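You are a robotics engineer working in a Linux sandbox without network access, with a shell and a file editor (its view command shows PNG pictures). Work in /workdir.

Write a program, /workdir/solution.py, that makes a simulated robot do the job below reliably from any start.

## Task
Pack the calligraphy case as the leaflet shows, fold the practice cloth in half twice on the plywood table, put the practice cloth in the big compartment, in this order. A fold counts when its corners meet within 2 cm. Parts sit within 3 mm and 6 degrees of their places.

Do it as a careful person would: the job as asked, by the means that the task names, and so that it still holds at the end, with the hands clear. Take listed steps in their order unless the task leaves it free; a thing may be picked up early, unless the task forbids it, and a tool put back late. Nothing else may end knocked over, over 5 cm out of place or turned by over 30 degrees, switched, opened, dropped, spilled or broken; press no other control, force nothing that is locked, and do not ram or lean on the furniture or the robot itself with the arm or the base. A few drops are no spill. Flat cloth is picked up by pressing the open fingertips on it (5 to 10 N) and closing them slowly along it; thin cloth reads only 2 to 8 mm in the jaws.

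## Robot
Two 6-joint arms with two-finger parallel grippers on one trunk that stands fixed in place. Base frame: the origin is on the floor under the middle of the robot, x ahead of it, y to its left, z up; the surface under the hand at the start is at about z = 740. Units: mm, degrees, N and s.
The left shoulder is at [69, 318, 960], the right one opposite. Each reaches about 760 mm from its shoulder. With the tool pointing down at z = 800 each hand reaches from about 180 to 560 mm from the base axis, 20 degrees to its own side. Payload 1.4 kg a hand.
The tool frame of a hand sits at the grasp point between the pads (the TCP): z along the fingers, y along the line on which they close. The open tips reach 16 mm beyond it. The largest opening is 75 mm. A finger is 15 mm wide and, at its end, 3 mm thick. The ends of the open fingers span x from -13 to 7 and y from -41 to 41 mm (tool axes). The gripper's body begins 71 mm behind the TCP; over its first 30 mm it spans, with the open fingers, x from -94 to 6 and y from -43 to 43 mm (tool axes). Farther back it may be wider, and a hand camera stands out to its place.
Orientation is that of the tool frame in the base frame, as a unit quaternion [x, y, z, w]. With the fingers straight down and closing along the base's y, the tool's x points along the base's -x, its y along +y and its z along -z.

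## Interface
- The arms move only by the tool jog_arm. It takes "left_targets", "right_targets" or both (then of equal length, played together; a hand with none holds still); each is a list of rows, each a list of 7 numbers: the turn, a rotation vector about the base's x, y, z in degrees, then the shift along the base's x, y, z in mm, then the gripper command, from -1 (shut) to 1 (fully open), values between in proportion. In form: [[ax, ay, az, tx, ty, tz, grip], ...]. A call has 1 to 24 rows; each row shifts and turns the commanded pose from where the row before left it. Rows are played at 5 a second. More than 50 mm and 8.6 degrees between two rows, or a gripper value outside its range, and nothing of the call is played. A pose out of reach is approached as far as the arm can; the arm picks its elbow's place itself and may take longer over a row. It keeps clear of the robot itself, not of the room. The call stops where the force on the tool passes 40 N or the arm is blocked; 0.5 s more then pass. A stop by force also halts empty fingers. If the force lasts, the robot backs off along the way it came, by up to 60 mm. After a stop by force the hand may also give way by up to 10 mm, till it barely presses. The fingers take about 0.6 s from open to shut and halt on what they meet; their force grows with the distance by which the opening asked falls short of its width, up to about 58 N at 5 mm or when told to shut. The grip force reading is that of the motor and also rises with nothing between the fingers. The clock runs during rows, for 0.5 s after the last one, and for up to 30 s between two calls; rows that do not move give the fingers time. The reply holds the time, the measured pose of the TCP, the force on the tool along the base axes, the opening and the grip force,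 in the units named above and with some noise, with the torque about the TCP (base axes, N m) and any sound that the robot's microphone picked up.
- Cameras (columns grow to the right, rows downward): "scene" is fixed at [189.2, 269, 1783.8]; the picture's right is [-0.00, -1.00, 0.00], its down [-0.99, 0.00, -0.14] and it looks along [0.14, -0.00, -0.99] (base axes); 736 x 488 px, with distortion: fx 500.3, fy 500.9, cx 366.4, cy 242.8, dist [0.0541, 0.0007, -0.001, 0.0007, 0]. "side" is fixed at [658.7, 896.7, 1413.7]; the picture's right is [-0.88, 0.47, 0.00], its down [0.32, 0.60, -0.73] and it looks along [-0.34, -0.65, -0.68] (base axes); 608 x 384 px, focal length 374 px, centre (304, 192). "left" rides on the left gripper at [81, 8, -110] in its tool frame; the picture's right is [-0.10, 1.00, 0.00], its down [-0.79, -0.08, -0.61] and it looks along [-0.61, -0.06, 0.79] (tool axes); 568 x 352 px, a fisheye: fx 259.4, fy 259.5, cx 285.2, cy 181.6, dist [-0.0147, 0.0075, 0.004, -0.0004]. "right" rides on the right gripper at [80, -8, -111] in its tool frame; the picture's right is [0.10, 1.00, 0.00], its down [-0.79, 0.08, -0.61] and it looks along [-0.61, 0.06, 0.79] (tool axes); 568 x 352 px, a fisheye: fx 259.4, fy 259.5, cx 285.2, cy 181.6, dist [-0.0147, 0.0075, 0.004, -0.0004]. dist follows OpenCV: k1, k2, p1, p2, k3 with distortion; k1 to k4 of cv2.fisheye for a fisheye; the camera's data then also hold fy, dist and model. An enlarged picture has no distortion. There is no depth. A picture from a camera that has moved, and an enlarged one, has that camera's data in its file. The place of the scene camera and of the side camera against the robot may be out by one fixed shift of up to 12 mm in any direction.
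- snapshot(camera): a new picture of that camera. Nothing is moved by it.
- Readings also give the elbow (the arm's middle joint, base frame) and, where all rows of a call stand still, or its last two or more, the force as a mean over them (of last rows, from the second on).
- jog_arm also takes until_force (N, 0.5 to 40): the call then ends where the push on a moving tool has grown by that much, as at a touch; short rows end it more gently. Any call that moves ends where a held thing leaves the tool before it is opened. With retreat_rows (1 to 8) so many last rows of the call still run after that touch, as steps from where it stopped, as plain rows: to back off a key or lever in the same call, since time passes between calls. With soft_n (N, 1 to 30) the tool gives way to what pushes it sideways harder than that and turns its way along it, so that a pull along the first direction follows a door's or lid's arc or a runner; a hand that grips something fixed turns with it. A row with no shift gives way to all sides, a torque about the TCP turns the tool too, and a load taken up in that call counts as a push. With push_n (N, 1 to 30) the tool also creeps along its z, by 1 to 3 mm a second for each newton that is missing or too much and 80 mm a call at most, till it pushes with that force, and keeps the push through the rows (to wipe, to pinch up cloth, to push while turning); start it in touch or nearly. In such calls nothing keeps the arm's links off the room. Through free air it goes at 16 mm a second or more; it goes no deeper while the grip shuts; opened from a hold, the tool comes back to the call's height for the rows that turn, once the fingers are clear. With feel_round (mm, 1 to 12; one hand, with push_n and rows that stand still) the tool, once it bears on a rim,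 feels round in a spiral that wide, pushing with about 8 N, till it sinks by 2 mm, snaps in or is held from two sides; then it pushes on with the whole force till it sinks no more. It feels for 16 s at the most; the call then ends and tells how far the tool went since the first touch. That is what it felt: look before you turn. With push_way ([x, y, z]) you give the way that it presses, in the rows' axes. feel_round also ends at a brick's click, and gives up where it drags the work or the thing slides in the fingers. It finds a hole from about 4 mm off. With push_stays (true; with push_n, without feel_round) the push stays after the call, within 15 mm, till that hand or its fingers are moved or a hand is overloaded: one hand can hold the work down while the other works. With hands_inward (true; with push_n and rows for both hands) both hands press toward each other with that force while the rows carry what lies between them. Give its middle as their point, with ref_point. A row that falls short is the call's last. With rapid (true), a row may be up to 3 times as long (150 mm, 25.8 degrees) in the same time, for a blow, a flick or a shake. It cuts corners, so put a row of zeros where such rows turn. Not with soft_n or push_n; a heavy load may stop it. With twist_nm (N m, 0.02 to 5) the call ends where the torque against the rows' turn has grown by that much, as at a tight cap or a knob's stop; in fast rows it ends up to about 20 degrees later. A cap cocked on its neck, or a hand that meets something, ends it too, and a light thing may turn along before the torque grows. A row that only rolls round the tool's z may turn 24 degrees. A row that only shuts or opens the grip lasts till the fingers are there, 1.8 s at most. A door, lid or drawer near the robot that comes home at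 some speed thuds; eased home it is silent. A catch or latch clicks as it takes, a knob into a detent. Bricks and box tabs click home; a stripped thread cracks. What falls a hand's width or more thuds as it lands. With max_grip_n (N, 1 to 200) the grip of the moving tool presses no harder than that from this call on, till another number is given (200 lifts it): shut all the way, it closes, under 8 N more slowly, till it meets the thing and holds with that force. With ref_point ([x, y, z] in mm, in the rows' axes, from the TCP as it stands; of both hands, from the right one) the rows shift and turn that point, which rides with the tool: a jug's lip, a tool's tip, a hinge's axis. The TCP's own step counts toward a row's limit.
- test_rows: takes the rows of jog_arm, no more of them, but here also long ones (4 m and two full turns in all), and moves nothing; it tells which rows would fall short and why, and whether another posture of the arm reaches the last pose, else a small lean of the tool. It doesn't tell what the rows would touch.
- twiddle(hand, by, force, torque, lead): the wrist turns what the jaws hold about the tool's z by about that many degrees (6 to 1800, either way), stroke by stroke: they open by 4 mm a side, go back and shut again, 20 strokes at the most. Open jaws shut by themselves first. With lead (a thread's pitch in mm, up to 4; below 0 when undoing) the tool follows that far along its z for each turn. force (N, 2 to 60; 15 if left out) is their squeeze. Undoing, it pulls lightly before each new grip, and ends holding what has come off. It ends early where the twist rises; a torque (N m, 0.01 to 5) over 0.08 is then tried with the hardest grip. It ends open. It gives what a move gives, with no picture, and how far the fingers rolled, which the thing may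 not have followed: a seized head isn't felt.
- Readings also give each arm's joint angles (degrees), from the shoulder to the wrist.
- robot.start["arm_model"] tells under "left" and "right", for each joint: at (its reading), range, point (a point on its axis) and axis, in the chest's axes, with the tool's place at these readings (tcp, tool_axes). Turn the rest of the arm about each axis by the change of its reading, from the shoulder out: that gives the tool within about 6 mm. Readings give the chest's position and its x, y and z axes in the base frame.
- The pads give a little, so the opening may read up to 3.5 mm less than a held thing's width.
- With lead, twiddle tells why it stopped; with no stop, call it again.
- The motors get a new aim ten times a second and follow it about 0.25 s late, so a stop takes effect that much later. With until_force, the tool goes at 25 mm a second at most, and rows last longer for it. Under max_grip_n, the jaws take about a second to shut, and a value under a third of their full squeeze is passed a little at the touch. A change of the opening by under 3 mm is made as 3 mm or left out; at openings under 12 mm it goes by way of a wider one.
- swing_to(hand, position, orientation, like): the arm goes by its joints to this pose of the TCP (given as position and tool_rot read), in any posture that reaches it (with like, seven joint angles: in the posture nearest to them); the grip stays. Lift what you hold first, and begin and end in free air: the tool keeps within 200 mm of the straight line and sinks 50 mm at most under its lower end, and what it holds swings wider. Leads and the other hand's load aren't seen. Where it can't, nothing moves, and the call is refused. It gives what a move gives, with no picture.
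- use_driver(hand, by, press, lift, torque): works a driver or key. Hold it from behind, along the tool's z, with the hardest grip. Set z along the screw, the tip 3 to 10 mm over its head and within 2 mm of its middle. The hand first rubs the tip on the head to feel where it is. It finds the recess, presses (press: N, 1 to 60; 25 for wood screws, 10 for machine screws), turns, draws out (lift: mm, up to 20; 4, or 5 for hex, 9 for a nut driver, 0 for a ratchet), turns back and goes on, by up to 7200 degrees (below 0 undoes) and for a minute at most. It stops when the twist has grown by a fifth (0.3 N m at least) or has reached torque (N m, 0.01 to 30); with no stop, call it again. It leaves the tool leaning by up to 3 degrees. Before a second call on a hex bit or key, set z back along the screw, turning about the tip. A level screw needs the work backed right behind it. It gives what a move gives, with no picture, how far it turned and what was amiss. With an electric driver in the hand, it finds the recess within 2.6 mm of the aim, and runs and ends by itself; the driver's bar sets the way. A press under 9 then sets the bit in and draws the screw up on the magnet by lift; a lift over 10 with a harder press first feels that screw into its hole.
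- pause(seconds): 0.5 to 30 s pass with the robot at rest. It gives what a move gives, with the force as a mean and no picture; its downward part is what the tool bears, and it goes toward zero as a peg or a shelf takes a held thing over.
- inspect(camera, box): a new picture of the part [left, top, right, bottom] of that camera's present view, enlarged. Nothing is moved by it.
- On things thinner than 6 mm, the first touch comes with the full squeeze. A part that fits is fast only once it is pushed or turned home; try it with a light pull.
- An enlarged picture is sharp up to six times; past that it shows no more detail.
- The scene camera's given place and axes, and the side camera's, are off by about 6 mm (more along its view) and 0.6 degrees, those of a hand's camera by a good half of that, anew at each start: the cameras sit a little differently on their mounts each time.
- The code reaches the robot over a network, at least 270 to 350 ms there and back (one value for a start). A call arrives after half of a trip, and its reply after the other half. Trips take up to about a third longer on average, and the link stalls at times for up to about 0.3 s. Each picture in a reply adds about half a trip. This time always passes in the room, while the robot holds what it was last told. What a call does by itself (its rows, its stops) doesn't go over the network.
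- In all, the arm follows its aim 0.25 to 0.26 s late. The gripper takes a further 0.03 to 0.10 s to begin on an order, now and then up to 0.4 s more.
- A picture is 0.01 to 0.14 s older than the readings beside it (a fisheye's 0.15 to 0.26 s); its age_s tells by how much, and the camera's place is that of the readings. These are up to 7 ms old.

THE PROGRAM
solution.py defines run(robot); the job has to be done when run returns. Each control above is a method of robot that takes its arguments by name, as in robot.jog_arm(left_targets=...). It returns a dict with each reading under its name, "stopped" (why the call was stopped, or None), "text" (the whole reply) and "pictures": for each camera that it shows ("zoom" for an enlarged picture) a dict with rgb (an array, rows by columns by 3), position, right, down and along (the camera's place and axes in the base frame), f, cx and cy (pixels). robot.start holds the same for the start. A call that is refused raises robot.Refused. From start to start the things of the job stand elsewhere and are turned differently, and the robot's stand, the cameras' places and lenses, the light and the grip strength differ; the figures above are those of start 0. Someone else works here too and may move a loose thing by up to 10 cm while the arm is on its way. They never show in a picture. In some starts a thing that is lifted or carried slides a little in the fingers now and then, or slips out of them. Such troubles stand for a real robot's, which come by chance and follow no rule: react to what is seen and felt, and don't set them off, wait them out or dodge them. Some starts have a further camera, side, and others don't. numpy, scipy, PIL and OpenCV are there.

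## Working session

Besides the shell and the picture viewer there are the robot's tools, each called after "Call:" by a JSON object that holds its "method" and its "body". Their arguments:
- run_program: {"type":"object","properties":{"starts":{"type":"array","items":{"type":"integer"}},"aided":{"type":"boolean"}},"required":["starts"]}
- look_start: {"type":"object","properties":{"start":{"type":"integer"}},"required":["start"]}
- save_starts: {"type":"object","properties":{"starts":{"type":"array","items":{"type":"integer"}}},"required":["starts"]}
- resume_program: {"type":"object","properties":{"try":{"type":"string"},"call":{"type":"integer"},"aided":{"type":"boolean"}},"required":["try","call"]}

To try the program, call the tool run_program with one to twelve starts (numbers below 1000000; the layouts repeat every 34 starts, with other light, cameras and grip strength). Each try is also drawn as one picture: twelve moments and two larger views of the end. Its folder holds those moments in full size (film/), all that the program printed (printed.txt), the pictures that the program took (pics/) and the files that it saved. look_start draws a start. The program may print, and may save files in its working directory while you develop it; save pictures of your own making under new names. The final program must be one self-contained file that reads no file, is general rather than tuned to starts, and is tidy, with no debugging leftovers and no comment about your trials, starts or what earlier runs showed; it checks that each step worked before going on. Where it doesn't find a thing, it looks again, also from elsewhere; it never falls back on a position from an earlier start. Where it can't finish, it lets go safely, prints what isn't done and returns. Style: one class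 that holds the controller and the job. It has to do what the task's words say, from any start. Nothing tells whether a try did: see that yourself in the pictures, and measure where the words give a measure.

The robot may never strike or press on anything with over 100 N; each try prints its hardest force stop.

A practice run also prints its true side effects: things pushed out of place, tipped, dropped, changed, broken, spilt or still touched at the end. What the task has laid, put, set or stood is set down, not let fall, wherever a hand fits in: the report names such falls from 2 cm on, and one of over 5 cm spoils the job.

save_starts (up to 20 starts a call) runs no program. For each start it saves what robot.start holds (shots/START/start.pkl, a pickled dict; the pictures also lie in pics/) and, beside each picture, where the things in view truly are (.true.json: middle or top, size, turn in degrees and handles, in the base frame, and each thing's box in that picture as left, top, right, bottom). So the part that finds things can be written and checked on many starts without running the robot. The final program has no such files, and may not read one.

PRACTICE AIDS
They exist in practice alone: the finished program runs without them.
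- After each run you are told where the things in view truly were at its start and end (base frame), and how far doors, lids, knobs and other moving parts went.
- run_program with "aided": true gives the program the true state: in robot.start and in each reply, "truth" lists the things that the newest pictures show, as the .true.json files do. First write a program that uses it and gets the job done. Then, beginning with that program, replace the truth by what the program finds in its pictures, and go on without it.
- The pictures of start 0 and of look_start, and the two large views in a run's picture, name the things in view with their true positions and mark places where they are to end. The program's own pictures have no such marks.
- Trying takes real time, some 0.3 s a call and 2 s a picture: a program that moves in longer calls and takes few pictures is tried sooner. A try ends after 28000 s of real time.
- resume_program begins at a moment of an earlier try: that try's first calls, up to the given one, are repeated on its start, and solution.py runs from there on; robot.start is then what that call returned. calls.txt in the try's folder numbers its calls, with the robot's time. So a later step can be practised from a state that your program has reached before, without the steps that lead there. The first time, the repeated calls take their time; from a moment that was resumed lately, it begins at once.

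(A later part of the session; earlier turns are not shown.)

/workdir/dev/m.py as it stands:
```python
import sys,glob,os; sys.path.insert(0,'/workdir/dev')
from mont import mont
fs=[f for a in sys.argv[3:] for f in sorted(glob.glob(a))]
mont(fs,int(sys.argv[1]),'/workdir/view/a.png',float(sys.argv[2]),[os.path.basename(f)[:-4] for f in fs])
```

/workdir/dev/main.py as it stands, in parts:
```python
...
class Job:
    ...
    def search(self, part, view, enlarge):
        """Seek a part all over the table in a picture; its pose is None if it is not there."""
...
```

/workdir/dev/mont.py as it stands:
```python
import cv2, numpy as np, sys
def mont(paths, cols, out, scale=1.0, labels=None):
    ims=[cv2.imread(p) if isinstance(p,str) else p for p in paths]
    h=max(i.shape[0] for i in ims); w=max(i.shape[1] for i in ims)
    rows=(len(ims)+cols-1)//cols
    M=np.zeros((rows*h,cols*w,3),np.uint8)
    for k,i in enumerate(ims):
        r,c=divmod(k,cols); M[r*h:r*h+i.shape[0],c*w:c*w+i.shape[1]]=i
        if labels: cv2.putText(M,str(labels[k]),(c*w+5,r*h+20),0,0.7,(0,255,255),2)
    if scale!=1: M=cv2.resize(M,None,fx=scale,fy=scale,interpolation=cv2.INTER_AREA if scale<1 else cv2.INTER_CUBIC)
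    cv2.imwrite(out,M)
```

```bash
cd /workdir; cut -c1-260 runs/013_start1/log.txt | grep -v "move \|localise\|gap " | head -150
```

```text
[  5     4] case [   0.     -0.      0.07  404.14 -280.89  740.  ] board [ -0.     0.     0.18 418.41 384.31 740.  ] [0.98 0.75] cam [ 0.26 -0.35  0.12  0.65  0.61 -0.4 ]
[  6     4] recognise beige brush merit 0.89 [(np.float64(0.88), 0.38), (np.float64(0.78), 0.32)] [416.6 437.6 764. ] yaw 0.2 lean 0.1 moved None true [([413.0, 428.0, 764.0], -90.0, 90)]
[  7     4] recognise beige brush merit 0.89 [(np.float64(0.89), 0.36), (np.float64(0.79), 0.31)] [416.5 437.6 764. ] yaw 0.2 lean 0.1 moved None true [([413.0, 428.0, 764.0], -90.0, 90)]
[  8     4] recognise beige brush merit 0.67 [(np.float64(0.54), 0.69), (np.float64(0.55), 0.68), (np.float64(0.22), 0.72)] [ 904.5 -602.9  746. ] yaw -20.4 lean 0.1 moved None true [([413.0, 428.0, 764.0], -90.0, 90)]
[  9     4] recognise brown brush merit 0.95 [(np.float64(0.9), 0.43), (np.float64(0.76), 0.43)] [416.9 397.5 764. ] yaw 0.1 lean 0.2 moved None true [([413.0, 388.0, 764.0], -90.0, 90)]
[ 10     4] recognise brown brush merit 0.42 [(np.float64(0.46), 0.26), (np.float64(0.42), 0.27), (np.float64(0.12), 0.19)] [197.  -78.7 746. ] yaw -89.9 lean 0.0 moved None true [([413.0, 388.0, 764.0], -90.0, 90)]
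[ 11     4] recognise paperweight merit 1.01 [(np.float64(0.64), 0.72), (np.float64(0.76), 0.86), (np.float64(0.35), 0.74), (np.float64(0.34), 0.87)] [441.8 501.9 757. ] yaw 172.6 lean 90.5 moved None true [([324.0, 514.0, 755.0], 175.0, 8), ([436.0, 490.0, 75
[ 12     4] recognise paperweight merit 0.58 [(np.float64(0.46), 0.57), (np.float64(0.46), 0.76), (np.float64(0.3), 0.62)] [328.8 523.8 754.4] yaw 88.5 lean 91.6 moved None true [([324.0, 514.0, 755.0], 175.0, 8), ([436.0, 490.0, 758.0], 83.0, 0)]
[ 13     4] recognise paperweight merit 0.37 [(np.float64(0.3), 0.58), (np.float64(0.32), 0.58), (np.float64(0.1), 0.37), (np.float64(0.1), 0.35), (np.float64(0.08), 0.5), (np.float64(0.09), 0.46), (np.float64(0.17), 0.6), (np.float64(0.2), 0.6), (np.float64(0
[ 14     4] recognise paperweight merit 0.40 [(np.float64(0.33), 0.58), (np.float64(0.35), 0.56), (np.float64(0.11), 0.51), (np.float64(0.22), 0.57), (np.float64(0.18), 0.6), (np.float64(0.11), 0.42), (np.float64(0.16), 0.57), (np.float64(0.08), 0.57), (np.flo
[ 15     4] recognise paperweight merit 0.36 [(np.float64(0.34), 0.42), (np.float64(0.33), 0.43), (np.float64(0.13), 0.27), (np.float64(0.15), 0.31), (np.float64(0.14), 0.39), (np.float64(0.15), 0.51), (np.float64(0.16), 0.41), (np.float64(0.08), 0.43), (np.fl
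[ 16     4] recognise paste pot merit 0.92 [(np.float64(0.9), 0.38)] [552.  300.8 760. ] yaw 1.0 lean 0.3 moved None true [([546.0, 291.0, 760.0], -90.0, 0)]
[ 17     4] recognise ink stone merit 1.11 [(np.float64(1.0), 0.51), (np.float64(0.3), 0.47), (np.float64(0.25), 0.43)] [268.4 250.7 757.8] yaw 85.5 lean 8.2 moved None true [([263.0, 242.0, 758.0], 175.0, 8)]
[ 18     4] recognise pot cover merit 1.28 [(np.float64(0.97), 0.85)] [554.1 377.1 763.5] yaw -1.5 lean 0.3 moved None true [([548.0, 367.0, 763.0], -90.0, 0)]
[ 19     4] recognise stone cover merit 0.87 [(np.float64(0.75), 0.58), (np.float64(0.32), 0.55), (np.float64(0.32), 0.54)] [427.6 253.2 755.6] yaw 84.4 lean 11.7 moved None true [([423.0, 244.0, 755.0], 174.0, 11)]
[ 20     4] recognise seal merit 0.95 [(np.float64(0.81), 0.61), (np.float64(0.8), 0.6), (np.float64(0.6), 0.77), (np.float64(0.31), 0.43)] [568.5 246.2 768. ] yaw 31.0 lean 0.1 moved None true [([563.0, 237.0, 768.0], 34.0, 0)]
[ 21     4] recognise ink bottle merit 0.99 [(np.float64(0.87), 0.53), (np.float64(0.4), 0.3), (np.float64(0.29), 0.31), (np.float64(0.32), 0.33)] [406.2 349.1 782. ] yaw -0.1 lean 0.3 moved None true [([401.0, 340.0, 782.0], 24.0, 0)]
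[ 22     4] recognise ink bottle merit 0.17 [(np.float64(0.14), 0.51), (np.float64(0.15), 0.54), (np.float64(0.1), 0.47), (np.float64(0.1), 0.4)] [ 285.4 -569.6  756. ] yaw -95.0 lean 90.0 moved None true [([401.0, 340.0, 782.0], 24.0, 0)]
[ 23     4] recognise ink bottle merit 0.19 [(np.float64(0.17), 0.48), (np.float64(0.17), 0.49), (np.float64(0.16), 0.52), (np.float64(0.14), 0.47)] [ 188.8 -487.   756. ] yaw 80.6 lean 90.0 moved None true [([401.0, 340.0, 782.0], 24.0, 0)]
[ 23     4] SURVEY [('beige brush', [417.0, 438.0, 764.0]), ('brown brush', [417.0, 397.0, 764.0]), ('paperweight', [442.0, 502.0, 757.0]), ('paperweight', None), ('paste pot', [552.0, 301.0, 760.0]), ('ink stone', [268.0, 251.0, 758.0]), ('pot cover', [554.0,
[ 26    30] mount right 0.8970247250382263 [  77.83   -6.4  -103.03] [-0.19  0.15  0.16  0.9  -2.32  7.41]
[ 37    46] mount left 0.8898312637896063 [  81.01    8.09 -107.61] [ 0.03 -0.09 -0.11 -1.53 -1.96  2.27]
[ 52    68] PLAN beige brush left grasp [-14.1   0.   12.4] cost 0.0 tool [402. 438. 776.] tilt 23 q [ 23.  27.  35. -82.  -9. -21.]
[ 54    70] recognise beige brush merit 0.94 [(np.float64(0.8), 0.31), (np.float64(0.88), 0.32), (np.float64(0.45), 0.18), (np.float64(0.95), 0.3), (np.float64(0.94), 0.3)] [415.2 437.6 764. ] yaw 0.7 lean 0.0 moved [-1.3  0.   0. ] true [([413.0, 428.0, 764.0
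[ 59    79] hold left True [155] [0.97] change [-0.02  0.31 -0.15  0.34 -0.04 -0.06]  cpu 0.02 true [([413.0, 428.0, 764.0], -90.0, 90)] est [415.5 437.3 764.3] yaw 0.4 lean 0.5
[ 60    82] dest [  0. 135.  10.] yaw 0.0 lean 0.0 False
[ 63    90] hold left True [157] [1.] change [ 0.2   0.19  0.18 -0.02 -0.18 -0.15]  cpu 0.02 true [([390.0, -162.0, 777.0], -91.0, 90)] est [ 396.1 -152.7  777.3] yaw -0.9 lean 1.2
[ 69    98] recognise beige brush merit 0.88 [(np.float64(0.98), 0.21), (np.float64(0.82), 0.21), (np.float64(0.36), 0.06), (np.float64(0.98), 0.21), (np.float64(0.98), 0.21)] [ 406.7 -145.4  749.4] yaw 0.7 lean 0.4 moved [0.3 1.2 0.3] true [([403.0, -154.0, 7
[ 69    98] PLAN beige brush right grasp [-8.   0.  11.5] cost 0.0 tool [ 399. -145.  761.] tilt 0 q [ 22.  43.   7. -50.  -0. -21.]
[ 72   108] recognise beige brush merit 0.93 [(np.float64(0.97), 0.26), (np.float64(0.84), 0.27), (np.float64(0.36), 0.06), (np.float64(0.98), 0.26), (np.float64(0.98), 0.26)] [ 406.4 -145.1  749.2] yaw 0.7 lean 0.7 moved [-0.2  0.2 -0.1] true [([403.0, -154.0
[ 77   117] hold right True [136] [0.99] change [-0.06  1.27  0.1   0.69  0.08  0.01]  cpu 0.02 true [([402.0, -156.0, 750.0], -90.0, 90)] est [ 406.  -146.8  749.8] yaw 0.6 lean 0.9
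[ 78   120] dest [ 0.5 -9.  27.5] yaw 0.0 lean 0.0 True
[ 80   123] hold right True [138] [0.99] change [ 0.1   0.04  0.14  0.02 -0.19  0.05] beside 2.42 above 33.6 off [-0.47  0.33 -0.47  0.48 -1.5  32.93] cpu 0.02 true [([400.0, -301.0, 796.0], -90.0, 90)] est [ 405.1 -291.4  795.9] yaw -0.4 lean 0.6
[ 82   126] hold right True [139] [0.95] change [-0.06  0.16 -0.16  0.03  0.09 -0.08] beside 1.33 above 8.2 off [ 0.04  0.05 -0.09  0.52  1.06  8.06] cpu 0.01 true [([400.0, -298.0, 771.0], -90.0, 89)] est [ 405.2 -288.8  771.1] yaw -0.0 lean 0.1
[ 84   128] hold right True [140] [0.96] change [-0.02  0.04 -0.04  0.01  0.01 -0.05] beside 1.33 above 4.8 off [0.09 0.07 0.27 0.35 0.78 4.7 ] cpu 0.02 true [([400.0, -298.0, 768.0], -90.0, 89)] est [ 405.  -289.1  767.7] yaw 0.3 lean 0.1
[ 84   128] INSERT beige brush True
[ 87   134] recognise beige brush merit 0.96 [(np.float64(0.88), 0.35), (np.float64(0.78), 0.38), (np.float64(0.88), 0.36), (np.float64(0.94), 0.33)] [ 404.2 -289.9  762.6] yaw -0.1 lean 0.4 moved [-0.5 -0.  -0.4] true [([400.0, -299.0, 763.0], -90.0, 90)]
[ 87   134] PACKED beige brush beside 0.65 above 0.19
[ 87   134] PLAN brown brush left grasp [-34.1   0.   12.4] cost 2.0 tool [383. 397. 776.] tilt 23 q [ 17.  20.  44. -86.  -7. -16.]
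[ 91   141] recognise brown brush merit 1.05 [(np.float64(0.91), 0.51), (np.float64(0.77), 0.45), (np.float64(0.91), 0.52), (np.float64(0.9), 0.52)] [417.5 397.2 763.9] yaw 0.2 lean 0.1 moved [ 0.6 -0.2 -0.1] true [([413.0, 388.0, 764.0], -90.0, 90)]
[ 97   152] hold left True [171] [0.85] change [ 0.01  0.33  0.1   0.37 -0.11 -0.03]  cpu 0.02 true [([413.0, 388.0, 764.0], -90.0, 90)] est [416.9 397.3 764.2] yaw 0.4 lean 0.2
[ 98   154] dest [  0. 135.  10.] yaw 0.0 lean 0.0 False
[101   162] hold left True [172] [0.87] change [-0.07  0.04  0.    0.01  0.04  0.21]  cpu 0.02 true [([391.0, -160.0, 772.0], -91.0, 91)] est [ 397.8 -150.3  771. ] yaw -0.9 lean 0.8
[106   170] recognise brown brush merit 1.04 [(np.float64(0.92), 0.42), (np.float64(0.9), 0.38), (np.float64(0.93), 0.42), (np.float64(0.95), 0.42)] [ 404.  -143.8  749.1] yaw 0.8 lean 0.7 moved [-0.2  1.3 -0.5] true [([400.0, -153.0, 750.0], -89.0, 90)]
[106   170] PLAN brown brush right grasp [-8.   0.  11.5] cost 0.0 tool [ 396. -144.  761.] tilt 1 q [ 22.  42.   9. -52.   1. -21.]
[109   180] recognise brown brush merit 0.95 [(np.float64(0.88), 0.38), (np.float64(0.82), 0.39), (np.float64(0.89), 0.38), (np.float64(0.9), 0.37)] [ 404.1 -143.9  748.9] yaw 0.6 lean 0.8 moved [ 0.1 -0.  -0.2] true [([400.0, -153.0, 750.0], -89.0, 90)]
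[112   187] STOP jog_arm time_s: 187.3 | left_position: [336.9, 399.4, 1001.4] | left_tool_rot: [-0.194, 0.98, 0.009, 0.051] | left_contact_force: [1.0, 0.5, 0.5] | left_mean force: [2.91, 0.64, 2.25] | left_ft_torque: [0.04, -0.01, 0.03] | left_finger_gap: 35
[114   189] hold right True [134] [0.93] change [-0.12 -0.28 -0.17  0.1   0.27  0.03]  cpu 0.02 true [([400.0, -155.0, 750.0], -90.0, 90)] est [ 403.8 -145.1  748.5] yaw 0.7 lean 1.1
[115   192] dest [  0.5 -39.   27.5] yaw 0.0 lean 0.0 True
[117   195] hold right True [138] [0.84] change [ 0.16  0.3   0.3   0.02 -0.35 -0.07] beside 1.54 above 34.3 off [-0.28  0.25 -0.73  0.42 -0.14 33.82] cpu 0.02 true [([400.0, -329.0, 798.0], -91.0, 91)] est [ 405.1 -320.   796.8] yaw -0.7 lean 0.4
[119   198] hold right True [139] [0.97] change [ 0.14  0.29  0.17  0.01 -0.3  -0.11] beside 1.73 above 7.4 off [-0.23  0.04 -0.11  0.1   1.5   7.3 ] cpu 0.02 true [([400.0, -327.0, 771.0], -90.0, 91)] est [ 404.8 -318.4  770.3] yaw -0.0 lean 0.2
[121   202] hold right True [138] [0.99] change [-0.02 -0.15  0.05 -0.08  0.03 -0.12] beside 0.67 above 8.8 off [ 0.08 -0.07 -0.09  0.61 -0.1   8.68] cpu 0.02 true [([401.0, -329.0, 773.0], -90.0, 91)] est [ 405.3 -320.   771.7] yaw -0.0 lean 0.1
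[123   204] hold right True [141] [1.] change [ 0.01  0.27 -0.03  0.01 -0.05 -0.14] beside 1.29 above 4.8 off [ 0.01  0.56  0.07 -1.11  0.44  3.77] cpu 0.02 true [([399.0, -328.0, 768.0], -90.0, 91)] est [ 403.6 -319.4  766.8] yaw 0.1 lean 0.6
[123   204] INSERT brown brush True
[126   209] recognise brown brush merit 1.09 [(np.float64(0.63), 0.43), (np.float64(0.87), 0.49), (np.float64(0.6), 0.46), (np.float64(0.98), 0.45)] [ 404.1 -319.2  763.2] yaw 0.1 lean 0.9 moved [-0.5  0.7  0.2] true [([399.0, -329.0, 763.0], -90.0, 90)]
[126   209] PACKED brown brush beside 0.98 above 1.84
[126   209] PLAN paperweight left grasp [27.6 11.9  0. ] cost 12 tool [414. 506. 769.] tilt 8 q [ 29.  43.   6. -54.  -5. -36.]
[129   217] recognise paperweight merit 1.15 [(np.float64(0.88), 0.82), (np.float64(0.62), 0.87), (np.float64(0.56), 0.75), (np.float64(0.5), 0.75), (np.float64(0.34), 0.31), (np.float64(0.31), 0.38), (np.float64(0.37), 0.6), (np.float64(0.62), 0.87), (np.floa
[129   217] Traceback (most recent call last):
  File "solution.py", line 6, in work
    try: job.pack(part)
         ~~~~~~~~^^^^^^
  File "/workdir/dev/rig.py", line 53, in new
    r=old(*a,**k)
  File "/workdir/dev/main.py", line 1633, in pack
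    plan = self.plan(part)
  File "/workdir/dev/rig.py", line 53, in new
    r=old(*a,**k)
  File "/workdir/dev/main.py", line 1439, in plan
    raise RuntimeError(f'no hand can take the {part.name} where it lies')
RuntimeError: no hand can take the paperweight where it lies

[134   226] case [   0.     -0.      0.06  404.26 -280.83  740.  ] board [ -0.     0.     0.17 418.62 384.33 740.  ] [0.98 0.75] cam [ 0.27 -0.35  0.13  0.65  0.78 -0.33]
[135   226] recognise paperweight merit 0.99 [(np.float64(0.65), 0.75), (np.float64(0.75), 0.86), (np.float64(0.37), 0.74), (np.float64(0.35), 0.86)] [442. 502. 757.] yaw 172.6 lean 90.5 moved None true [([324.0, 514.0, 755.0], 175.0, 8), ([436.0, 490.0, 758.0
[136   226] recognise paperweight merit 0.56 [(np.float64(0.48), 0.58), (np.float64(0.42), 0.67), (np.float64(0.34), 0.6)] [326.9 523.5 755.3] yaw 88.0 lean 9.8 moved None true [([324.0, 514.0, 755.0], 175.0, 8), ([436.0, 490.0, 758.0], 82.0, 0)]
[137   226] recognise paperweight merit 0.39 [(np.float64(0.32), 0.55), (np.float64(0.35), 0.52), (np.float64(0.11), 0.43), (np.float64(0.1), 0.41), (np.float64(0.21), 0.58), (np.float64(0.2), 0.56), (np.float64(0.18), 0.58), (np.float64(0.15), 0.51), (np.floa
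[138   226] recognise paperweight merit 0.55 [(np.float64(0.48), 0.58), (np.float64(0.43), 0.66), (np.float64(0.34), 0.61)] [327.  523.5 755.3] yaw 87.9 lean 9.8 moved None true [([324.0, 514.0, 755.0], 175.0, 8), ([436.0, 490.0, 758.0], 82.0, 0)]
[139   226] recognise paperweight merit 0.37 [(np.float64(0.31), 0.56), (np.float64(0.33), 0.54), (np.float64(0.1), 0.44), (np.float64(0.1), 0.38), (np.float64(0.18), 0.57), (np.float64(0.19), 0.59), (np.float64(0.21), 0.6), (np.float64(0.11), 0.56), (np.float
[140   226] recognise paperweight merit 0.34 [(np.float64(0.3), 0.46), (np.float64(0.3), 0.51), (np.float64(0.12), 0.34), (np.float64(0.14), 0.28), (np.float64(0.13), 0.49), (np.float64(0.15), 0.49), (np.float64(0.17), 0.53), (np.float64(0.13), 0.48), (np.floa
[141   226] recognise paste pot merit 0.91 [(np.float64(0.9), 0.37)] [552.2 300.9 760. ] yaw 0.8 lean 0.3 moved None true [([546.0, 291.0, 760.0], -90.0, 0)]
[142   226] recognise ink stone merit 1.11 [(np.float64(1.0), 0.51), (np.float64(0.25), 0.46), (np.float64(0.25), 0.46)] [268.7 250.7 757.7] yaw 85.9 lean 8.2 moved None true [([263.0, 242.0, 758.0], 176.0, 8)]
[143   226] recognise pot cover merit 1.28 [(np.float64(0.97), 0.86)] [554.3 377.2 763.5] yaw -1.4 lean 0.3 moved None true [([548.0, 367.0, 763.0], -90.0, 0)]
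[144   226] recognise stone cover merit 0.86 [(np.float64(0.73), 0.59), (np.float64(0.3), 0.54), (np.float64(0.25), 0.51)] [427.9 253.3 755.4] yaw 84.5 lean 12.1 moved None true [([423.0, 244.0, 755.0], 174.0, 11)]
[145   226] recognise seal merit 0.94 [(np.float64(0.8), 0.59), (np.float64(0.72), 0.65), (np.float64(0.64), 0.75), (np.float64(0.33), 0.43)] [568.7 246.4 768. ] yaw 30.9 lean 0.1 moved None true [([563.0, 237.0, 768.0], 34.0, 0)]
[146   226] recognise ink bottle merit 1.01 [(np.float64(0.89), 0.53), (np.float64(0.35), 0.32), (np.float64(0.31), 0.29), (np.float64(0.33), 0.3)] [406.3 349.2 782. ] yaw 0.4 lean 0.2 moved None true [([401.0, 340.0, 782.0], 24.0, 0)]
[146   226] SURVEY [('paperweight', [442.0, 502.0, 757.0]), ('paperweight', None), ('paste pot', [552.0, 301.0, 760.0]), ('ink stone', [269.0, 251.0, 758.0]), ('pot cover', [554.0, 377.0, 764.0]), ('stone cover', [428.0, 253.0, 755.0]), ('seal', [569.0, 246.0,
[148   244] recognise paperweight merit 1.01 [(np.float64(0.76), 0.87), (np.float64(0.61), 0.74)] [325.9 523.8 755.1] yaw 84.4 lean 8.3 moved None true [([324.0, 514.0, 755.0], 175.0, 8), ([436.0, 490.0, 758.0], 82.0, 0)]
[148   244] PLAN paperweight left grasp [-2.1  0.  11.1] cost 0.0 tool [326. 523. 766.] tilt 3 q [ 45.  39.  15. -51.   3.  40.]
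[151   250] recognise paperweight merit 1.08 [(np.float64(0.54), 0.76), (np.float64(0.63), 0.5), (np.float64(0.46), 0.61), (np.float64(0.42), 0.58), (np.float64(0.38), 0.51), (np.float64(0.94), 0.49), (np.float64(0.52), 0.37)] [329.7 523.7 754.7] yaw 85.1 lean
[159   263] hold left True [110] [0.99] change [ 0.36  0.97 -0.03  0.16  0.03 -0.05]  cpu 0.01 true [([327.0, 513.0, 755.0], 175.0, 9), ([436.0, 490.0, 758.0], 82.0, 0)] est [332.1 524.2 754.3] yaw 84.8 lean 8.9
[160   266] dest [-65. 135.  13.] yaw -150.0 lean 0.0 False
[164   275] hold left True [99] [0.71] change [ 0.05 -0.05 -0.08  0.51 -0.09  0.29]  cpu 0.19 true [([327.0, -150.0, 769.0], -59.0, 2), ([436.0, 490.0, 758.0], 82.0, 0)] est [ 331.7 -141.3  768.3] yaw -148.9 lean 1.5
[172   287] recognise paperweight merit 0.85 [(np.float64(0.77), 0.5), (np.float64(0.55), 0.65), (np.float64(0.63), 0.24), (np.float64(0.67), 0.46), (np.float64(0.46), 0.13)] [ 340.  -143.4  752.9] yaw 29.6 lean 0.0 moved [ 2.3  5.3 -0.8] true [([334.0, -152.0
[172   287] PLAN paperweight right grasp [-0.  0. 16.] cost 2.0 tool [ 340. -143.  769.] tilt 0 q [ 29.  34.  22. -56.   1.   1.]
[176   302] recognise paperweight merit 0.82 [(np.float64(0.6), 0.24), (np.float64(0.45), 0.63), (np.float64(0.6), 0.24), (np.float64(0.67), 0.58)] [ 340.4 -142.6  752.8] yaw 29.5 lean 1.6 moved [ 0.4  0.8 -0.2] true [([334.0, -152.0, 753.0], -60.0, 0), ([436.
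[181   309] hold right True [94] [0.53] change [0.24 0.1  0.63 0.6  0.09 0.01]  cpu 0.18 true [([335.0, -153.0, 753.0], -61.0, 0), ([436.0, 490.0, 758.0], 82.0, 0)] est [ 341.  -144.   753.3] yaw 28.6 lean 1.9
[182   312] dest [ 56.  -73.   24.5] yaw 0.0 lean 0.0 True
[184   316] hold right True [68] [0.87] change [ -0.09 -16.63  -0.12  -5.5    0.07   2.55] beside 9.80 above 42.2 off [  0.35 -17.07  -0.37   5.12  -0.07  28.58] cpu 0.2 true [([454.0, -364.0, 795.0], -90.0, 2), ([436.0, 490.0, 758.0], 82.0, 0)] est [ 465.5 -3
[187   325] hold right True [89] [0.85] change [-0.17  0.53  0.09  0.26  0.05 -0.02] beside 2.71 above 11.7 off [ 0.28 -0.1  -0.06  2.68  0.11 11.6 ] cpu 0.02 true [([452.0, -363.0, 780.0], -89.0, 14), ([436.0, 490.0, 758.0], 82.0, 0)] est [ 463.  -353.7  776.
[189   328] hold right True [70] [0.9] change [ 0.03 -7.15  0.03  1.04 -0.11 -5.96] beside 1.23 above 18.2 off [ 0.18 -6.53 -0.04 -1.85 -0.49 12.97] cpu 0.19 true [([447.0, -364.0, 775.0], -89.0, 15), ([436.0, 490.0, 758.0], 82.0, 0)] est [ 458.5 -354.3  777.5
[192   336] INSERT paperweight False
[193   340] dest [-65.  95.  13.] yaw 90.0 lean 0.0 False
[201   359] case [   0.     -0.      1.05  434.68 -289.31  740.  ] board [ -0.     0.     0.18 418.25 384.06 740.  ] [0.98 0.73] cam [ 0.26 -0.35  0.12  0.74  0.71 -0.53]
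[202   359] recognise paperweight merit 0.96 [(np.float64(0.64), 0.75), (np.float64(0.72), 0.86), (np.float64(0.36), 0.73), (np.float64(0.32), 0.88)] [441.7 501.7 757. ] yaw 172.6 lean 90.5 moved None true [([133.0, -573.0, 977.0], -164.0, 9), ([436.0, 490.0, 
[203   359] recognise paperweight merit 0.36 [(np.float64(0.31), 0.57), (np.float64(0.3), 0.5), (np.float64(0.09), 0.31), (np.float64(0.1), 0.42), (np.float64(0.19), 0.56), (np.float64(0.19), 0.57), (np.float64(0.19), 0.59), (np.float64(0.08), 0.48), (np.float
[204   359] recognise paperweight merit 0.46 [(np.float64(0.51), 0.25), (np.float64(0.49), 0.18), (np.float64(0.51), 0.25), (np.float64(0.16), 0.21), (np.float64(0.19), 0.23), (np.float64(0.16), 0.45), (np.float64(0.18), 0.44), (np.float64(0.14), 0.37), (np.fl
[205   359] recognise paste pot merit 0.91 [(np.float64(0.89), 0.38)] [551.9 300.6 760. ] yaw 0.7 lean 0.3 moved None true [([546.0, 291.0, 760.0], -90.0, 0)]
[206   359] recognise ink stone merit 0.42 [(np.float64(0.39), 0.47), (np.float64(0.28), 0.47), (np.float64(0.26), 0.45)] [266.8 249.5 758.2] yaw 82.4 lean 6.4 moved None true [([263.0, 242.0, 758.0], 176.0, 8)]
[207   359] recognise ink stone merit 0.39 [(np.float64(0.32), 0.63), (np.float64(0.14), 0.49), (np.float64(0.11), 0.57)] [198.8 624.1 751. ] yaw 72.5 lean 0.1 moved None true [([263.0, 242.0, 758.0], 176.0, 8)]
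[208   359] recognise pot cover merit 1.27 [(np.float64(0.96), 0.85)] [553.9 376.9 763.5] yaw -1.2 lean 0.3 moved None true [([548.0, 367.0, 763.0], -90.0, 0)]
[209   359] recognise stone cover merit 0.88 [(np.float64(0.75), 0.59), (np.float64(0.33), 0.57), (np.float64(0.26), 0.57)] [427.6 253.  755.3] yaw 84.5 lean 12.0 moved None true [([423.0, 244.0, 755.0], 174.0, 11)]
[210   359] recognise seal merit 0.95 [(np.float64(0.81), 0.6), (np.float64(0.79), 0.6), (np.float64(0.61), 0.76), (np.float64(0.3), 0.57)] [568.4 246.1 768. ] yaw 31.0 lean 0.1 moved None true [([563.0, 237.0, 768.0], 34.0, 0)]
[211   359] recognise ink bottle merit 0.97 [(np.float64(0.86), 0.53), (np.float64(0.36), 0.32), (np.float64(0.35), 0.32), (np.float64(0.29), 0.33)] [405.9 348.9 782. ] yaw -1.2 lean 0.3 moved None true [([401.0, 340.0, 782.0], 24.0, 0)]
[212   359] recognise ink bottle merit 0.19 [(np.float64(0.14), 0.5), (np.float64(0.16), 0.52), (np.float64(0.09), 0.43), (np.float64(0.08), 0.54)] [ 284.2 -563.7  756. ] yaw -114.0 lean 90.0 moved None true [([401.0, 340.0, 782.0], 24.0, 0)]
[213   359] recognise ink bottle merit 0.28 [(np.float64(0.22), 0.47), (np.float64(0.14), 0.53), (np.float64(0.25), 0.54), (np.float64(0.24), 0.5)] [ 185.8 -502.   756. ] yaw -84.1 lean 90.0 moved None true [([401.0, 340.0, 782.0], 24.0, 0)]
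[214   359] recognise ink bottle merit 0.21 [(np.float64(0.2), 0.22), (np.float64(0.22), 0.26), (np.float64(0.24), 0.21), (np.float64(0.16), 0.17)] [278.6 237.9 757.3] yaw 17.9 lean 88.1 moved None true [([401.0, 340.0, 782.0], 24.0, 0)]
[214   359] SURVEY [('paperweight', [442.0, 502.0, 757.0]), ('paperweight', [329.0, -187.0, 772.0]), ('paste pot', [552.0, 301.0, 760.0]), ('ink stone', None), ('pot cover', [554.0, 377.0, 764.0]), ('stone cover', [428.0, 253.0, 755.0]), ('seal', [568.0, 246.0
[214   359] dest [-65.  95.  13.] yaw 90.0 lean 0.0 False
[217   383] hold right True [69] [0.72] change [-0.04 -7.77  0.05  0.85  0.17  5.41] beside 220.95 above 12.2 off [  -5.25   -7.5   -90.59   13.88 -165.78    5.6 ] cpu 0.22 true [([358.0, -209.0, 771.0], 1.0, 15), ([436.0, 490.0, 758.0], 82.0, 0)] est [ 363.1 
[225   400] recognise paperweight merit 0.69 [(np.float64(0.4), 0.73), (np.float64(0.52), 0.21), (np.float64(0.66), 0.34), (np.float64(0.6), 0.43)] [ 371.8 -202.5  753. ] yaw 93.3 lean 0.0 moved [ 2.  -1.7 -7.7] true [([366.0, -213.0, 753.0], 3.0, 0), ([436.0,
[225   400] PLAN paperweight right grasp [-0.  0. 16.] cost 2.0 tool [ 372. -203.  769.] tilt 0 q [ 24.  31.  29. -59.   1.  69.]
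[227   404] recognise paperweight merit 0.75 [(np.float64(0.63), 0.62), (np.float64(0.75), 0.08), (np.float64(0.54), 0.72), (np.float64(0.73), 0.07), (np.float64(0.69), 0.14)] [ 370.5 -202.4  752. ] yaw 90.7 lean 90.0 moved [-1.3  0.1 -1. ] true [([366.0, -213
[227   404] PLAN paperweight right grasp [-33.3   9.5   0. ] cost 14 tool [ 371. -236.  762.] tilt 37 q [ -2.  30.  36. -63.  38.  93.]
[229   408] recognise paperweight merit 0.59 [(np.float64(0.71), 0.16), (np.float64(0.43), 0.56), (np.float64(0.39), 0.51), (np.float64(0.48), 0.55), (np.float64(0.4), 0.37), (np.float64(0.31), 0.55), (np.float64(0.33), 0.44), (np.float64(0.47), 0.59), (np.flo
[234   416] case [   0.     -0.      0.85  435.53 -289.72  740.  ] board [ -0.     0.     0.19 418.17 384.15 740.  ] [0.98 0.73] cam [ 0.26 -0.35  0.11  0.78  0.82 -0.46]
[235   416] recognise paperweight merit 0.99 [(np.float64(0.64), 0.75), (np.float64(0.75), 0.86), (np.float64(0.35), 0.72), (np.float64(0.35), 0.86)] [441.5 501.8 757. ] yaw 172.6 lean 90.5 moved None true [([366.0, -213.0, 753.0], 3.0, 0), ([436.0, 490.0, 758
[236   416] recognise paperweight merit 0.35 [(np.float64(0.4), 0.04), (np.float64(0.38), 0.28), (np.float64(0.25), 0.45), (np.float64(0.23), 0.31)] [ 371.2 -203.7  752. ] yaw 97.2 lean 90.0 moved None true [([366.0, -213.0, 753.0], 3.0, 0), ([436.0, 490.0, 75
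[237   416] recognise paperweight merit 0.37 [(np.float64(0.34), 0.51), (np.float64(0.31), 0.53), (np.float64(0.19), 0.56), (np.float64(0.18), 0.59), (np.float64(0.21), 0.57), (np.float64(0.12), 0.5), (np.float64(0.13), 0.49), (np.float64(0.11), 0.45), (np.flo
[238   416] recognise paperweight merit 0.36 [(np.float64(0.41), 0.04), (np.float64(0.37), 0.32), (np.float64(0.27), 0.37), (np.float64(0.23), 0.53)] [ 372.1 -203.7  752. ] yaw 98.4 lean 90.0 moved None true [([366.0, -213.0, 753.0], 3.0, 0), ([436.0, 490.0, 7
[239   416] recognise paperweight merit 0.37 [(np.float64(0.29), 0.57), (np.float64(0.32), 0.57), (np.float64(0.1), 0.37), (np.float64(0.1), 0.34), (np.float64(0.09), 0.45), (np.float64(0.11), 0.4), (np.float64(0.22), 0.56), (np.float64(0.21), 0.59), (np.float
[240   416] recognise paperweight merit 0.38 [(np.float64(0.34), 0.52), (np.float64(0.32), 0.53), (np.float64(0.21), 0.55), (np.float64(0.17), 0.54), (np.float64(0.2), 0.57), (np.float64(0.09), 0.55), (np.float64(0.14), 0.47), (np.float64(0.1), 0.43), (np.floa
[241   416] recognise paperweight merit 0.35 [(np.float64(0.31), 0.53), (np.float64(0.3), 0.55), (np.float64(0.1), 0.41), (np.float64(0.11), 0.33), (np.float64(0.11), 0.51), (np.float64(0.22), 0.56), (np.float64(0.21), 0.6), (np.float64(0.19), 0.56), (np.float
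[242   416] recognise paste pot merit 0.91 [(np.float64(0.9), 0.37)] [551.8 300.7 760. ] yaw 0.9 lean 0.3 moved None true [([546.0, 291.0, 760.0], -90.0, 0)]
[243   416] recognise ink stone merit 0.43 [(np.float64(0.4), 0.47), (np.float64(0.28), 0.47), (np.float64(0.26), 0.43)] [266.7 249.6 758.2] yaw 82.4 lean 6.5 moved None true [([263.0, 242.0, 758.0], 176.0, 8)]
[244   416] recognise ink stone merit 0.38 [(np.float64(0.32), 0.63), (np.float64(0.11), 0.48), (np.float64(0.1), 0.55)] [199.  624.4 751. ] yaw 72.4 lean 0.1 moved None true [([263.0, 242.0, 758.0], 176.0, 8)]
[245   416] recognise pot cover merit 1.27 [(np.float64(0.96), 0.85)] [553.8 377.  763.5] yaw -1.3 lean 0.3 moved None true [([548.0, 367.0, 763.0], -90.0, 0)]
[246   416] recognise stone cover merit 0.88 [(np.float64(0.75), 0.59), (np.float64(0.39), 0.57), (np.float64(0.26), 0.56)] [427.5 253.1 755.4] yaw 84.6 lean 12.1 moved None true [([423.0, 244.0, 755.0], 174.0, 11)]
[247   416] recognise seal merit 0.94 [(np.float64(0.8), 0.61), (np.float64(0.77), 0.63), (np.float64(0.55), 0.77), (np.float64(0.28), 0.42)] [568.2 246.2 768. ] yaw 30.9 lean 0.2 moved None true [([563.0, 237.0, 768.0], 34.0, 0)]
[248   416] recognise ink bottle merit 0.98 [(np.float64(0.87), 0.52), (np.float64(0.36), 0.31), (np.float64(0.3), 0.32), (np.float64(0.33), 0.34)] [405.9 349.  782. ] yaw -1.1 lean 0.3 moved None true [([401.0, 340.0, 782.0], 24.0, 0)]
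[249   416] recognise ink bottle merit 0.19 [(np.float64(0.13), 0.52), (np.float64(0.16), 0.56), (np.float64(0.1), 0.47), (np.float64(0.09), 0.42)] [ 284.4 -569.8  756. ] yaw -127.4 lean 90.0 moved None true [([401.0, 340.0, 782.0], 24.0, 0)]
[250   416] recognise ink bottle merit 0.15 [(np.float64(0.12), 0.56), (np.float64(0.07), 0.58), (np.float64(0.09), 0.51), (np.float64(0.14), 0.51)] [ 216.9 -545.7  773. ] yaw 1.0 lean 0.0 moved None true [([401.0, 340.0, 782.0], 24.0, 0)]
[251   416] recognise ink bottle merit 0.23 [(np.float64(0.18), 0.23), (np.float64(0.24), 0.25), (np.float64(0.25), 0.26), (np.float64(0.2), 0.2)] [279.8 252.9 762.6] yaw 100.4 lean 79.2 moved None true [([401.0, 340.0, 782.0], 24.0, 0)]
[251   416] SURVEY [('paperweight', [442.0, 502.0, 757.0]), ('paperweight', None), ('paste pot', [552.0, 301.0, 760.0]), ('ink stone', None), ('pot cover', [554.0, 377.0, 764.0]), ('stone cover', [427.0, 253.0, 755.0]), ('seal', [568.0, 246.0, 768.0]), ('ink b
[253   439] recognise paperweight merit 0.61 [(np.float64(0.51), 0.51), (np.float64(0.56), 0.47), (np.float64(0.51), 0.54), (np.float64(0.51), 0.55), (np.float64(0.38), 0.32), (np.float64(0.34), 0.4), (np.float64(0.34), 0.48), (np.float64(0.37), 0.51), (np.flo
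[253   439] recognise paperweight merit 0.00 [(np.float64(0.0), 0.0), (np.float64(0.0), 0.0), (np.float64(0.0), 0.0), (np.float64(0.0), 0.0), (np.float64(0.0), 0.0), (np.float64(0.0), 0.0), (np.float64(0.0), 0.0), (np.float64(0.0), 0.0), (np.float64(0.0), 0.0)
[256   446] recognise paperweight merit 0.85 [(np.float64(0.67), 0.58), (np.float64(0.85), 0.31), (np.float64(0.63), 0.89), (np.float64(0.62), 0.84), (np.float64(0.56), 0.37)] [ 372.9 -221.3  789. ] yaw 10.7 lean 90.0 moved None true [([366.0, -213.0, 753.0], 
[256   446] recognise paperweight merit 0.00 [(np.float64(0.0), 0.0), (np.float64(0.0), 0.0), (np.float64(0.0), 0.0), (np.float64(0.0), 0.0), (np.float64(0.0), 0.0), (np.float64(0.0), 0.0), (np.float64(0.0), 0.0), (np.float64(0.0), 0.0), (np.float64(0.0), 0.0)
[256   446] PLAN paperweight right grasp [-11.3   0.    9.8] cost 0.0 tool [ 372. -212.  800.] tilt 45 q [ 38.  52.   5. -27. -35.  46.]
[258   453] recognise paperweight merit 0.72 [(np.float64(0.53), 0.53), (np.float64(0.54), 0.75), (np.float64(0.48), 0.58), (np.float64(0.57), 0.51), (np.float64(0.51), 0.4), (np.float64(0.6), 0.55), (np.float64(0.55), 0.46)] [ 374.3 -218.3  789.1] yaw 116.7 l
[267   472] recognise paperweight merit 0.80 [(np.float64(0.6), 0.4), (np.float64(0.43), 0.74), (np.float64(0.59), 0.9), (np.float64(0.56), 0.5), (np.float64(0.58), 0.74), (np.float64(0.53), 0.89), (np.float64(0.59), 0.8)] [ 372.1 -218.8  789.1] yaw -164.0 lea
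```

View /workdir/runs/013_start1/film.png

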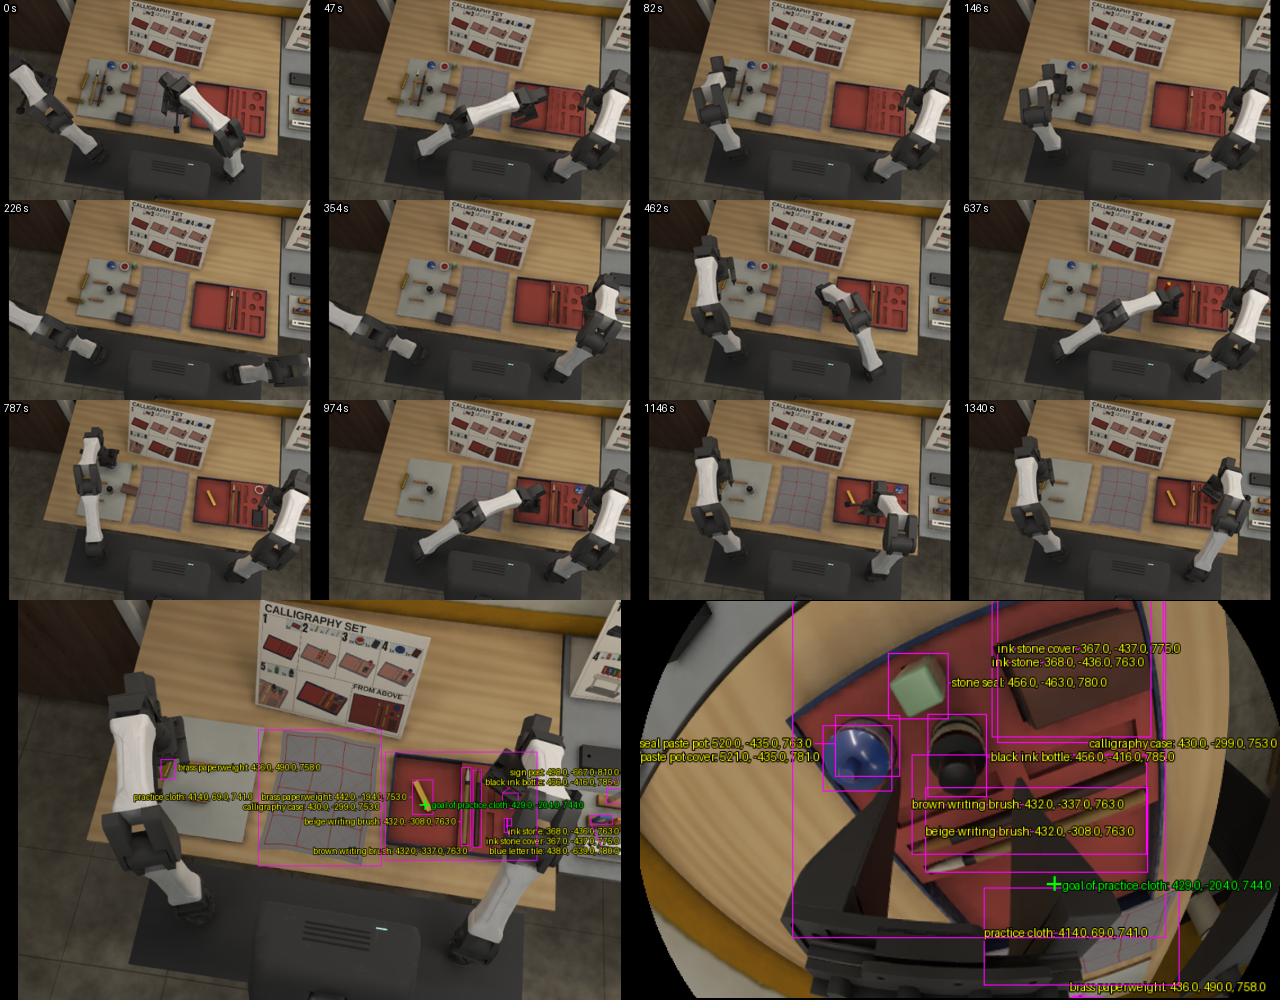

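```bash
cd /workdir; cat > dev/l.py <<'E'
import sys,re,glob
d=glob.glob(f'/workdir/runs/{sys.argv[1]}*')[0]; a,b=int(sys.argv[2]),int(sys.argv[3]); pat=sys.argv[4] if len(sys.argv)>4 else '.'; w=int(sys.argv[5]) if len(sys.argv)>5 else 200
for l in open(d+'/log.txt'):
    m=re.match(r'\[ *(\d+)',l)
    if m and a<=int(m[1])<=b and re.search(pat,l):
        l=re.sub(r'np.float64\(([^)]*)\)',r'\1',l.rstrip()); l=re.sub(r'\[ +','[',l); l=re.sub(r' +',' ',l); l=re.sub(r'\.0?(?=[ ,\])])','',l); print(l[:w])
E
python dev/l.py 013 176 200 . 230; python dev/m.py 3 0.55 runs/013_start1/ov/0129* runs/013_start1/ov/0176* runs/013_start1/ov/0181* runs/013_start1/ov/0184* runs/013_start1/ov/0187* runs/013_start1/ov/0189*
```

```text
[176 302] localise right True tries 1 [418 29] [0.94 1 ] corr [-0.04 -0.13 -0.28 -0.68 0.31 -0.78] sd [0.26 0.28 0.29 1.4 1.01 0.76] cpu 0.1
[176 302] recognise paperweight merit 0.82 [(0.6, 0.24), (0.45, 0.63), (0.6, 0.24), (0.67, 0.58)] [340.4 -142.6 752.8] yaw 29.5 lean 1.6 moved [0.4 0.8 -0.2] true [([334, -152, 753], -60, 0), ([436, 490, 758], 82, 0)]
[177 305] move right to [340.7 -142.2 782.4] err [-1.1 -1 -1.3] [-0.1 0.1 -0 ] lead [0.3 1.2 -0 -0.2 0.8 -0.5] gap 39.5
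[178 306] move right to [340.7 -142.2 768.8] err [0.5 -0.6 -1 ] [-0.1 -0 -0 ] lead [0.4 1.1 0.2 -0.2 0.2 -0.5] gap 39.5
[179 308] gap right 15 -> 15.7
[180 309] gap right 0 -> 15.7
[181 309] localise right True tries 1 [344 20] [0.95 1 ] corr [0.23 -0.04 0.3 -0.27 -1.59 -0.48] sd [0.16 0.2 0.21 0.89 0.61 0.49] cpu 0.08
[181 309] hold right True [94] [0.53] change [0.24 0.1 0.63 0.6 0.09 0.01] cpu 0.18 true [([335, -153, 753], -61, 0), ([436, 490, 758], 82, 0)] est [341 -144 753.3] yaw 28.6 lean 1.9
[181 309] PICK paperweight True gap 15.7
[182 312] move right to [341.9 -143.4 803.1] err [0.2 0 -1.8] [-0.1 0.2 0 ] lead [-0.3 -2.1 -0.9 1.3 0.1 0.7] gap 15.7
[182 312] dest [56 -73 24.5] yaw 0 lean 0 True
[183 316] move right to [461 -353.9 810.9] err [0.2 0.6 1.6] [0 -0.5 -0.2] lead [-0 0.1 -1.2 1.2 0.1 0.4] gap 15.7
[184 316] localise right True tries 1 [619 0] [0.93 0 ] corr [-0.08 0.14 0.24 0.68 -0.87 2.16] sd [0.23 0.27 0.27 1.18 0.95 0.96] cpu 0.08
[184 316] hold right True [68] [0.87] change [-0.09 -16.63 -0.12 -5.5 0.07 2.55] beside 9.80 above 42.2 off [0.35 -17.07 -0.37 5.12 -0.07 28.58] cpu 0.2 true [([454, -364, 795], -90, 2), ([436, 490, 758], 82, 0)] est [465.5 -353.8
[186 325] move right to [460.7 -354 792.1] err [1.3 -0 3.1] [0.2 -0.5 0 ] lead [0.4 1.1 -0.1 1.1 0.4 -0.5] gap 15.7
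[187 325] localise right True tries 1 [649 0] [0.91 0 ] corr [0.03 -0.15 -0.01 -1.61 -0.21 0.83] sd [0.21 0.27 0.27 1.33 0.84 0.94] cpu 0.1
[187 325] hold right True [89] [0.85] change [-0.17 0.53 0.09 0.26 0.05 -0.02] beside 2.71 above 11.7 off [0.28 -0.1 -0.06 2.68 0.11 11.6 ] cpu 0.02 true [([452, -363, 780], -89, 14), ([436, 490, 758], 82, 0)] est [463 -353.7 776.
[188 328] move right to [460.8 -354 792 ] err [-2.5 -0.5 -2.4] [0.1 0.6 0.1] lead [0.4 0.8 -0.5 1 0.5 -0.7] gap 15.7
[189 328] localise right True tries 1 [602 0] [0.93 0 ] corr [-0 0.04 0.02 0.06 -0.11 0.09] sd [0.11 0.15 0.14 0.5 0.41 0.42] cpu 0.08
[189 328] hold right True [70] [0.9] change [0.03 -7.15 0.03 1.04 -0.11 -5.96] beside 1.23 above 18.2 off [0.18 -6.53 -0.04 -1.85 -0.49 12.97] cpu 0.19 true [([447, -364, 775], -89, 15), ([436, 490, 758], 82, 0)] est [458.5 -354.3
[191 336] move right to [461.6 -353.9 785.9] err [37.8 -6.9 -2.7] [-1.3 -10.4 -0.3] lead [0.7 2.3 0.9 -3.7 0.5 -0.6] gap 15.7
[192 336] localise right False tries 4 [592 0] [0.24 0 ] corr [0 0 0 0 0 0] sd [0.19 0.23 0.24 0.91 0.8 0.87] cpu 0.38
[192 336] INSERT paperweight False
[193 340] move right to [499.4 -360.8 803.2] err [-5 0.2 -6.2] [0.2 1.6 -0.1] lead [0.2 -3 0.6 0.4 -0.7 0.1] gap 15.7
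[193 340] dest [-65 95 13] yaw 90 lean 0 False
[194 345] move right to [339.2 -184.6 789.9] err [-10.2 -1.3 -6 ] [-0.8 2.1 -0.7] lead [0.1 0.3 0.1 0.3 -1.9 0.4] gap 15.7
[195 345] localise right False tries 4 [349 0] [0.39 0 ] corr [0 0 0 0 0 -0] sd [0.32 0.34 0.3 1.38 1.45 0.84] cpu 0.33
[196 349] move left to [145.3 577 996.5] err [2.2 4.6 5.8] [0.9 -0.2 -0.3] lead [0.3 -0.2 1.2 -0.1 -0.2 -0.7] gap 39.9
[198 359] move right to [141.6 -565.2 997.2] err [-0.4 -1 -3.3] [0.2 0.4 0.7] lead [-0 -0.4 -0.8 1.3 0.4 -0.5] gap 15.7
```

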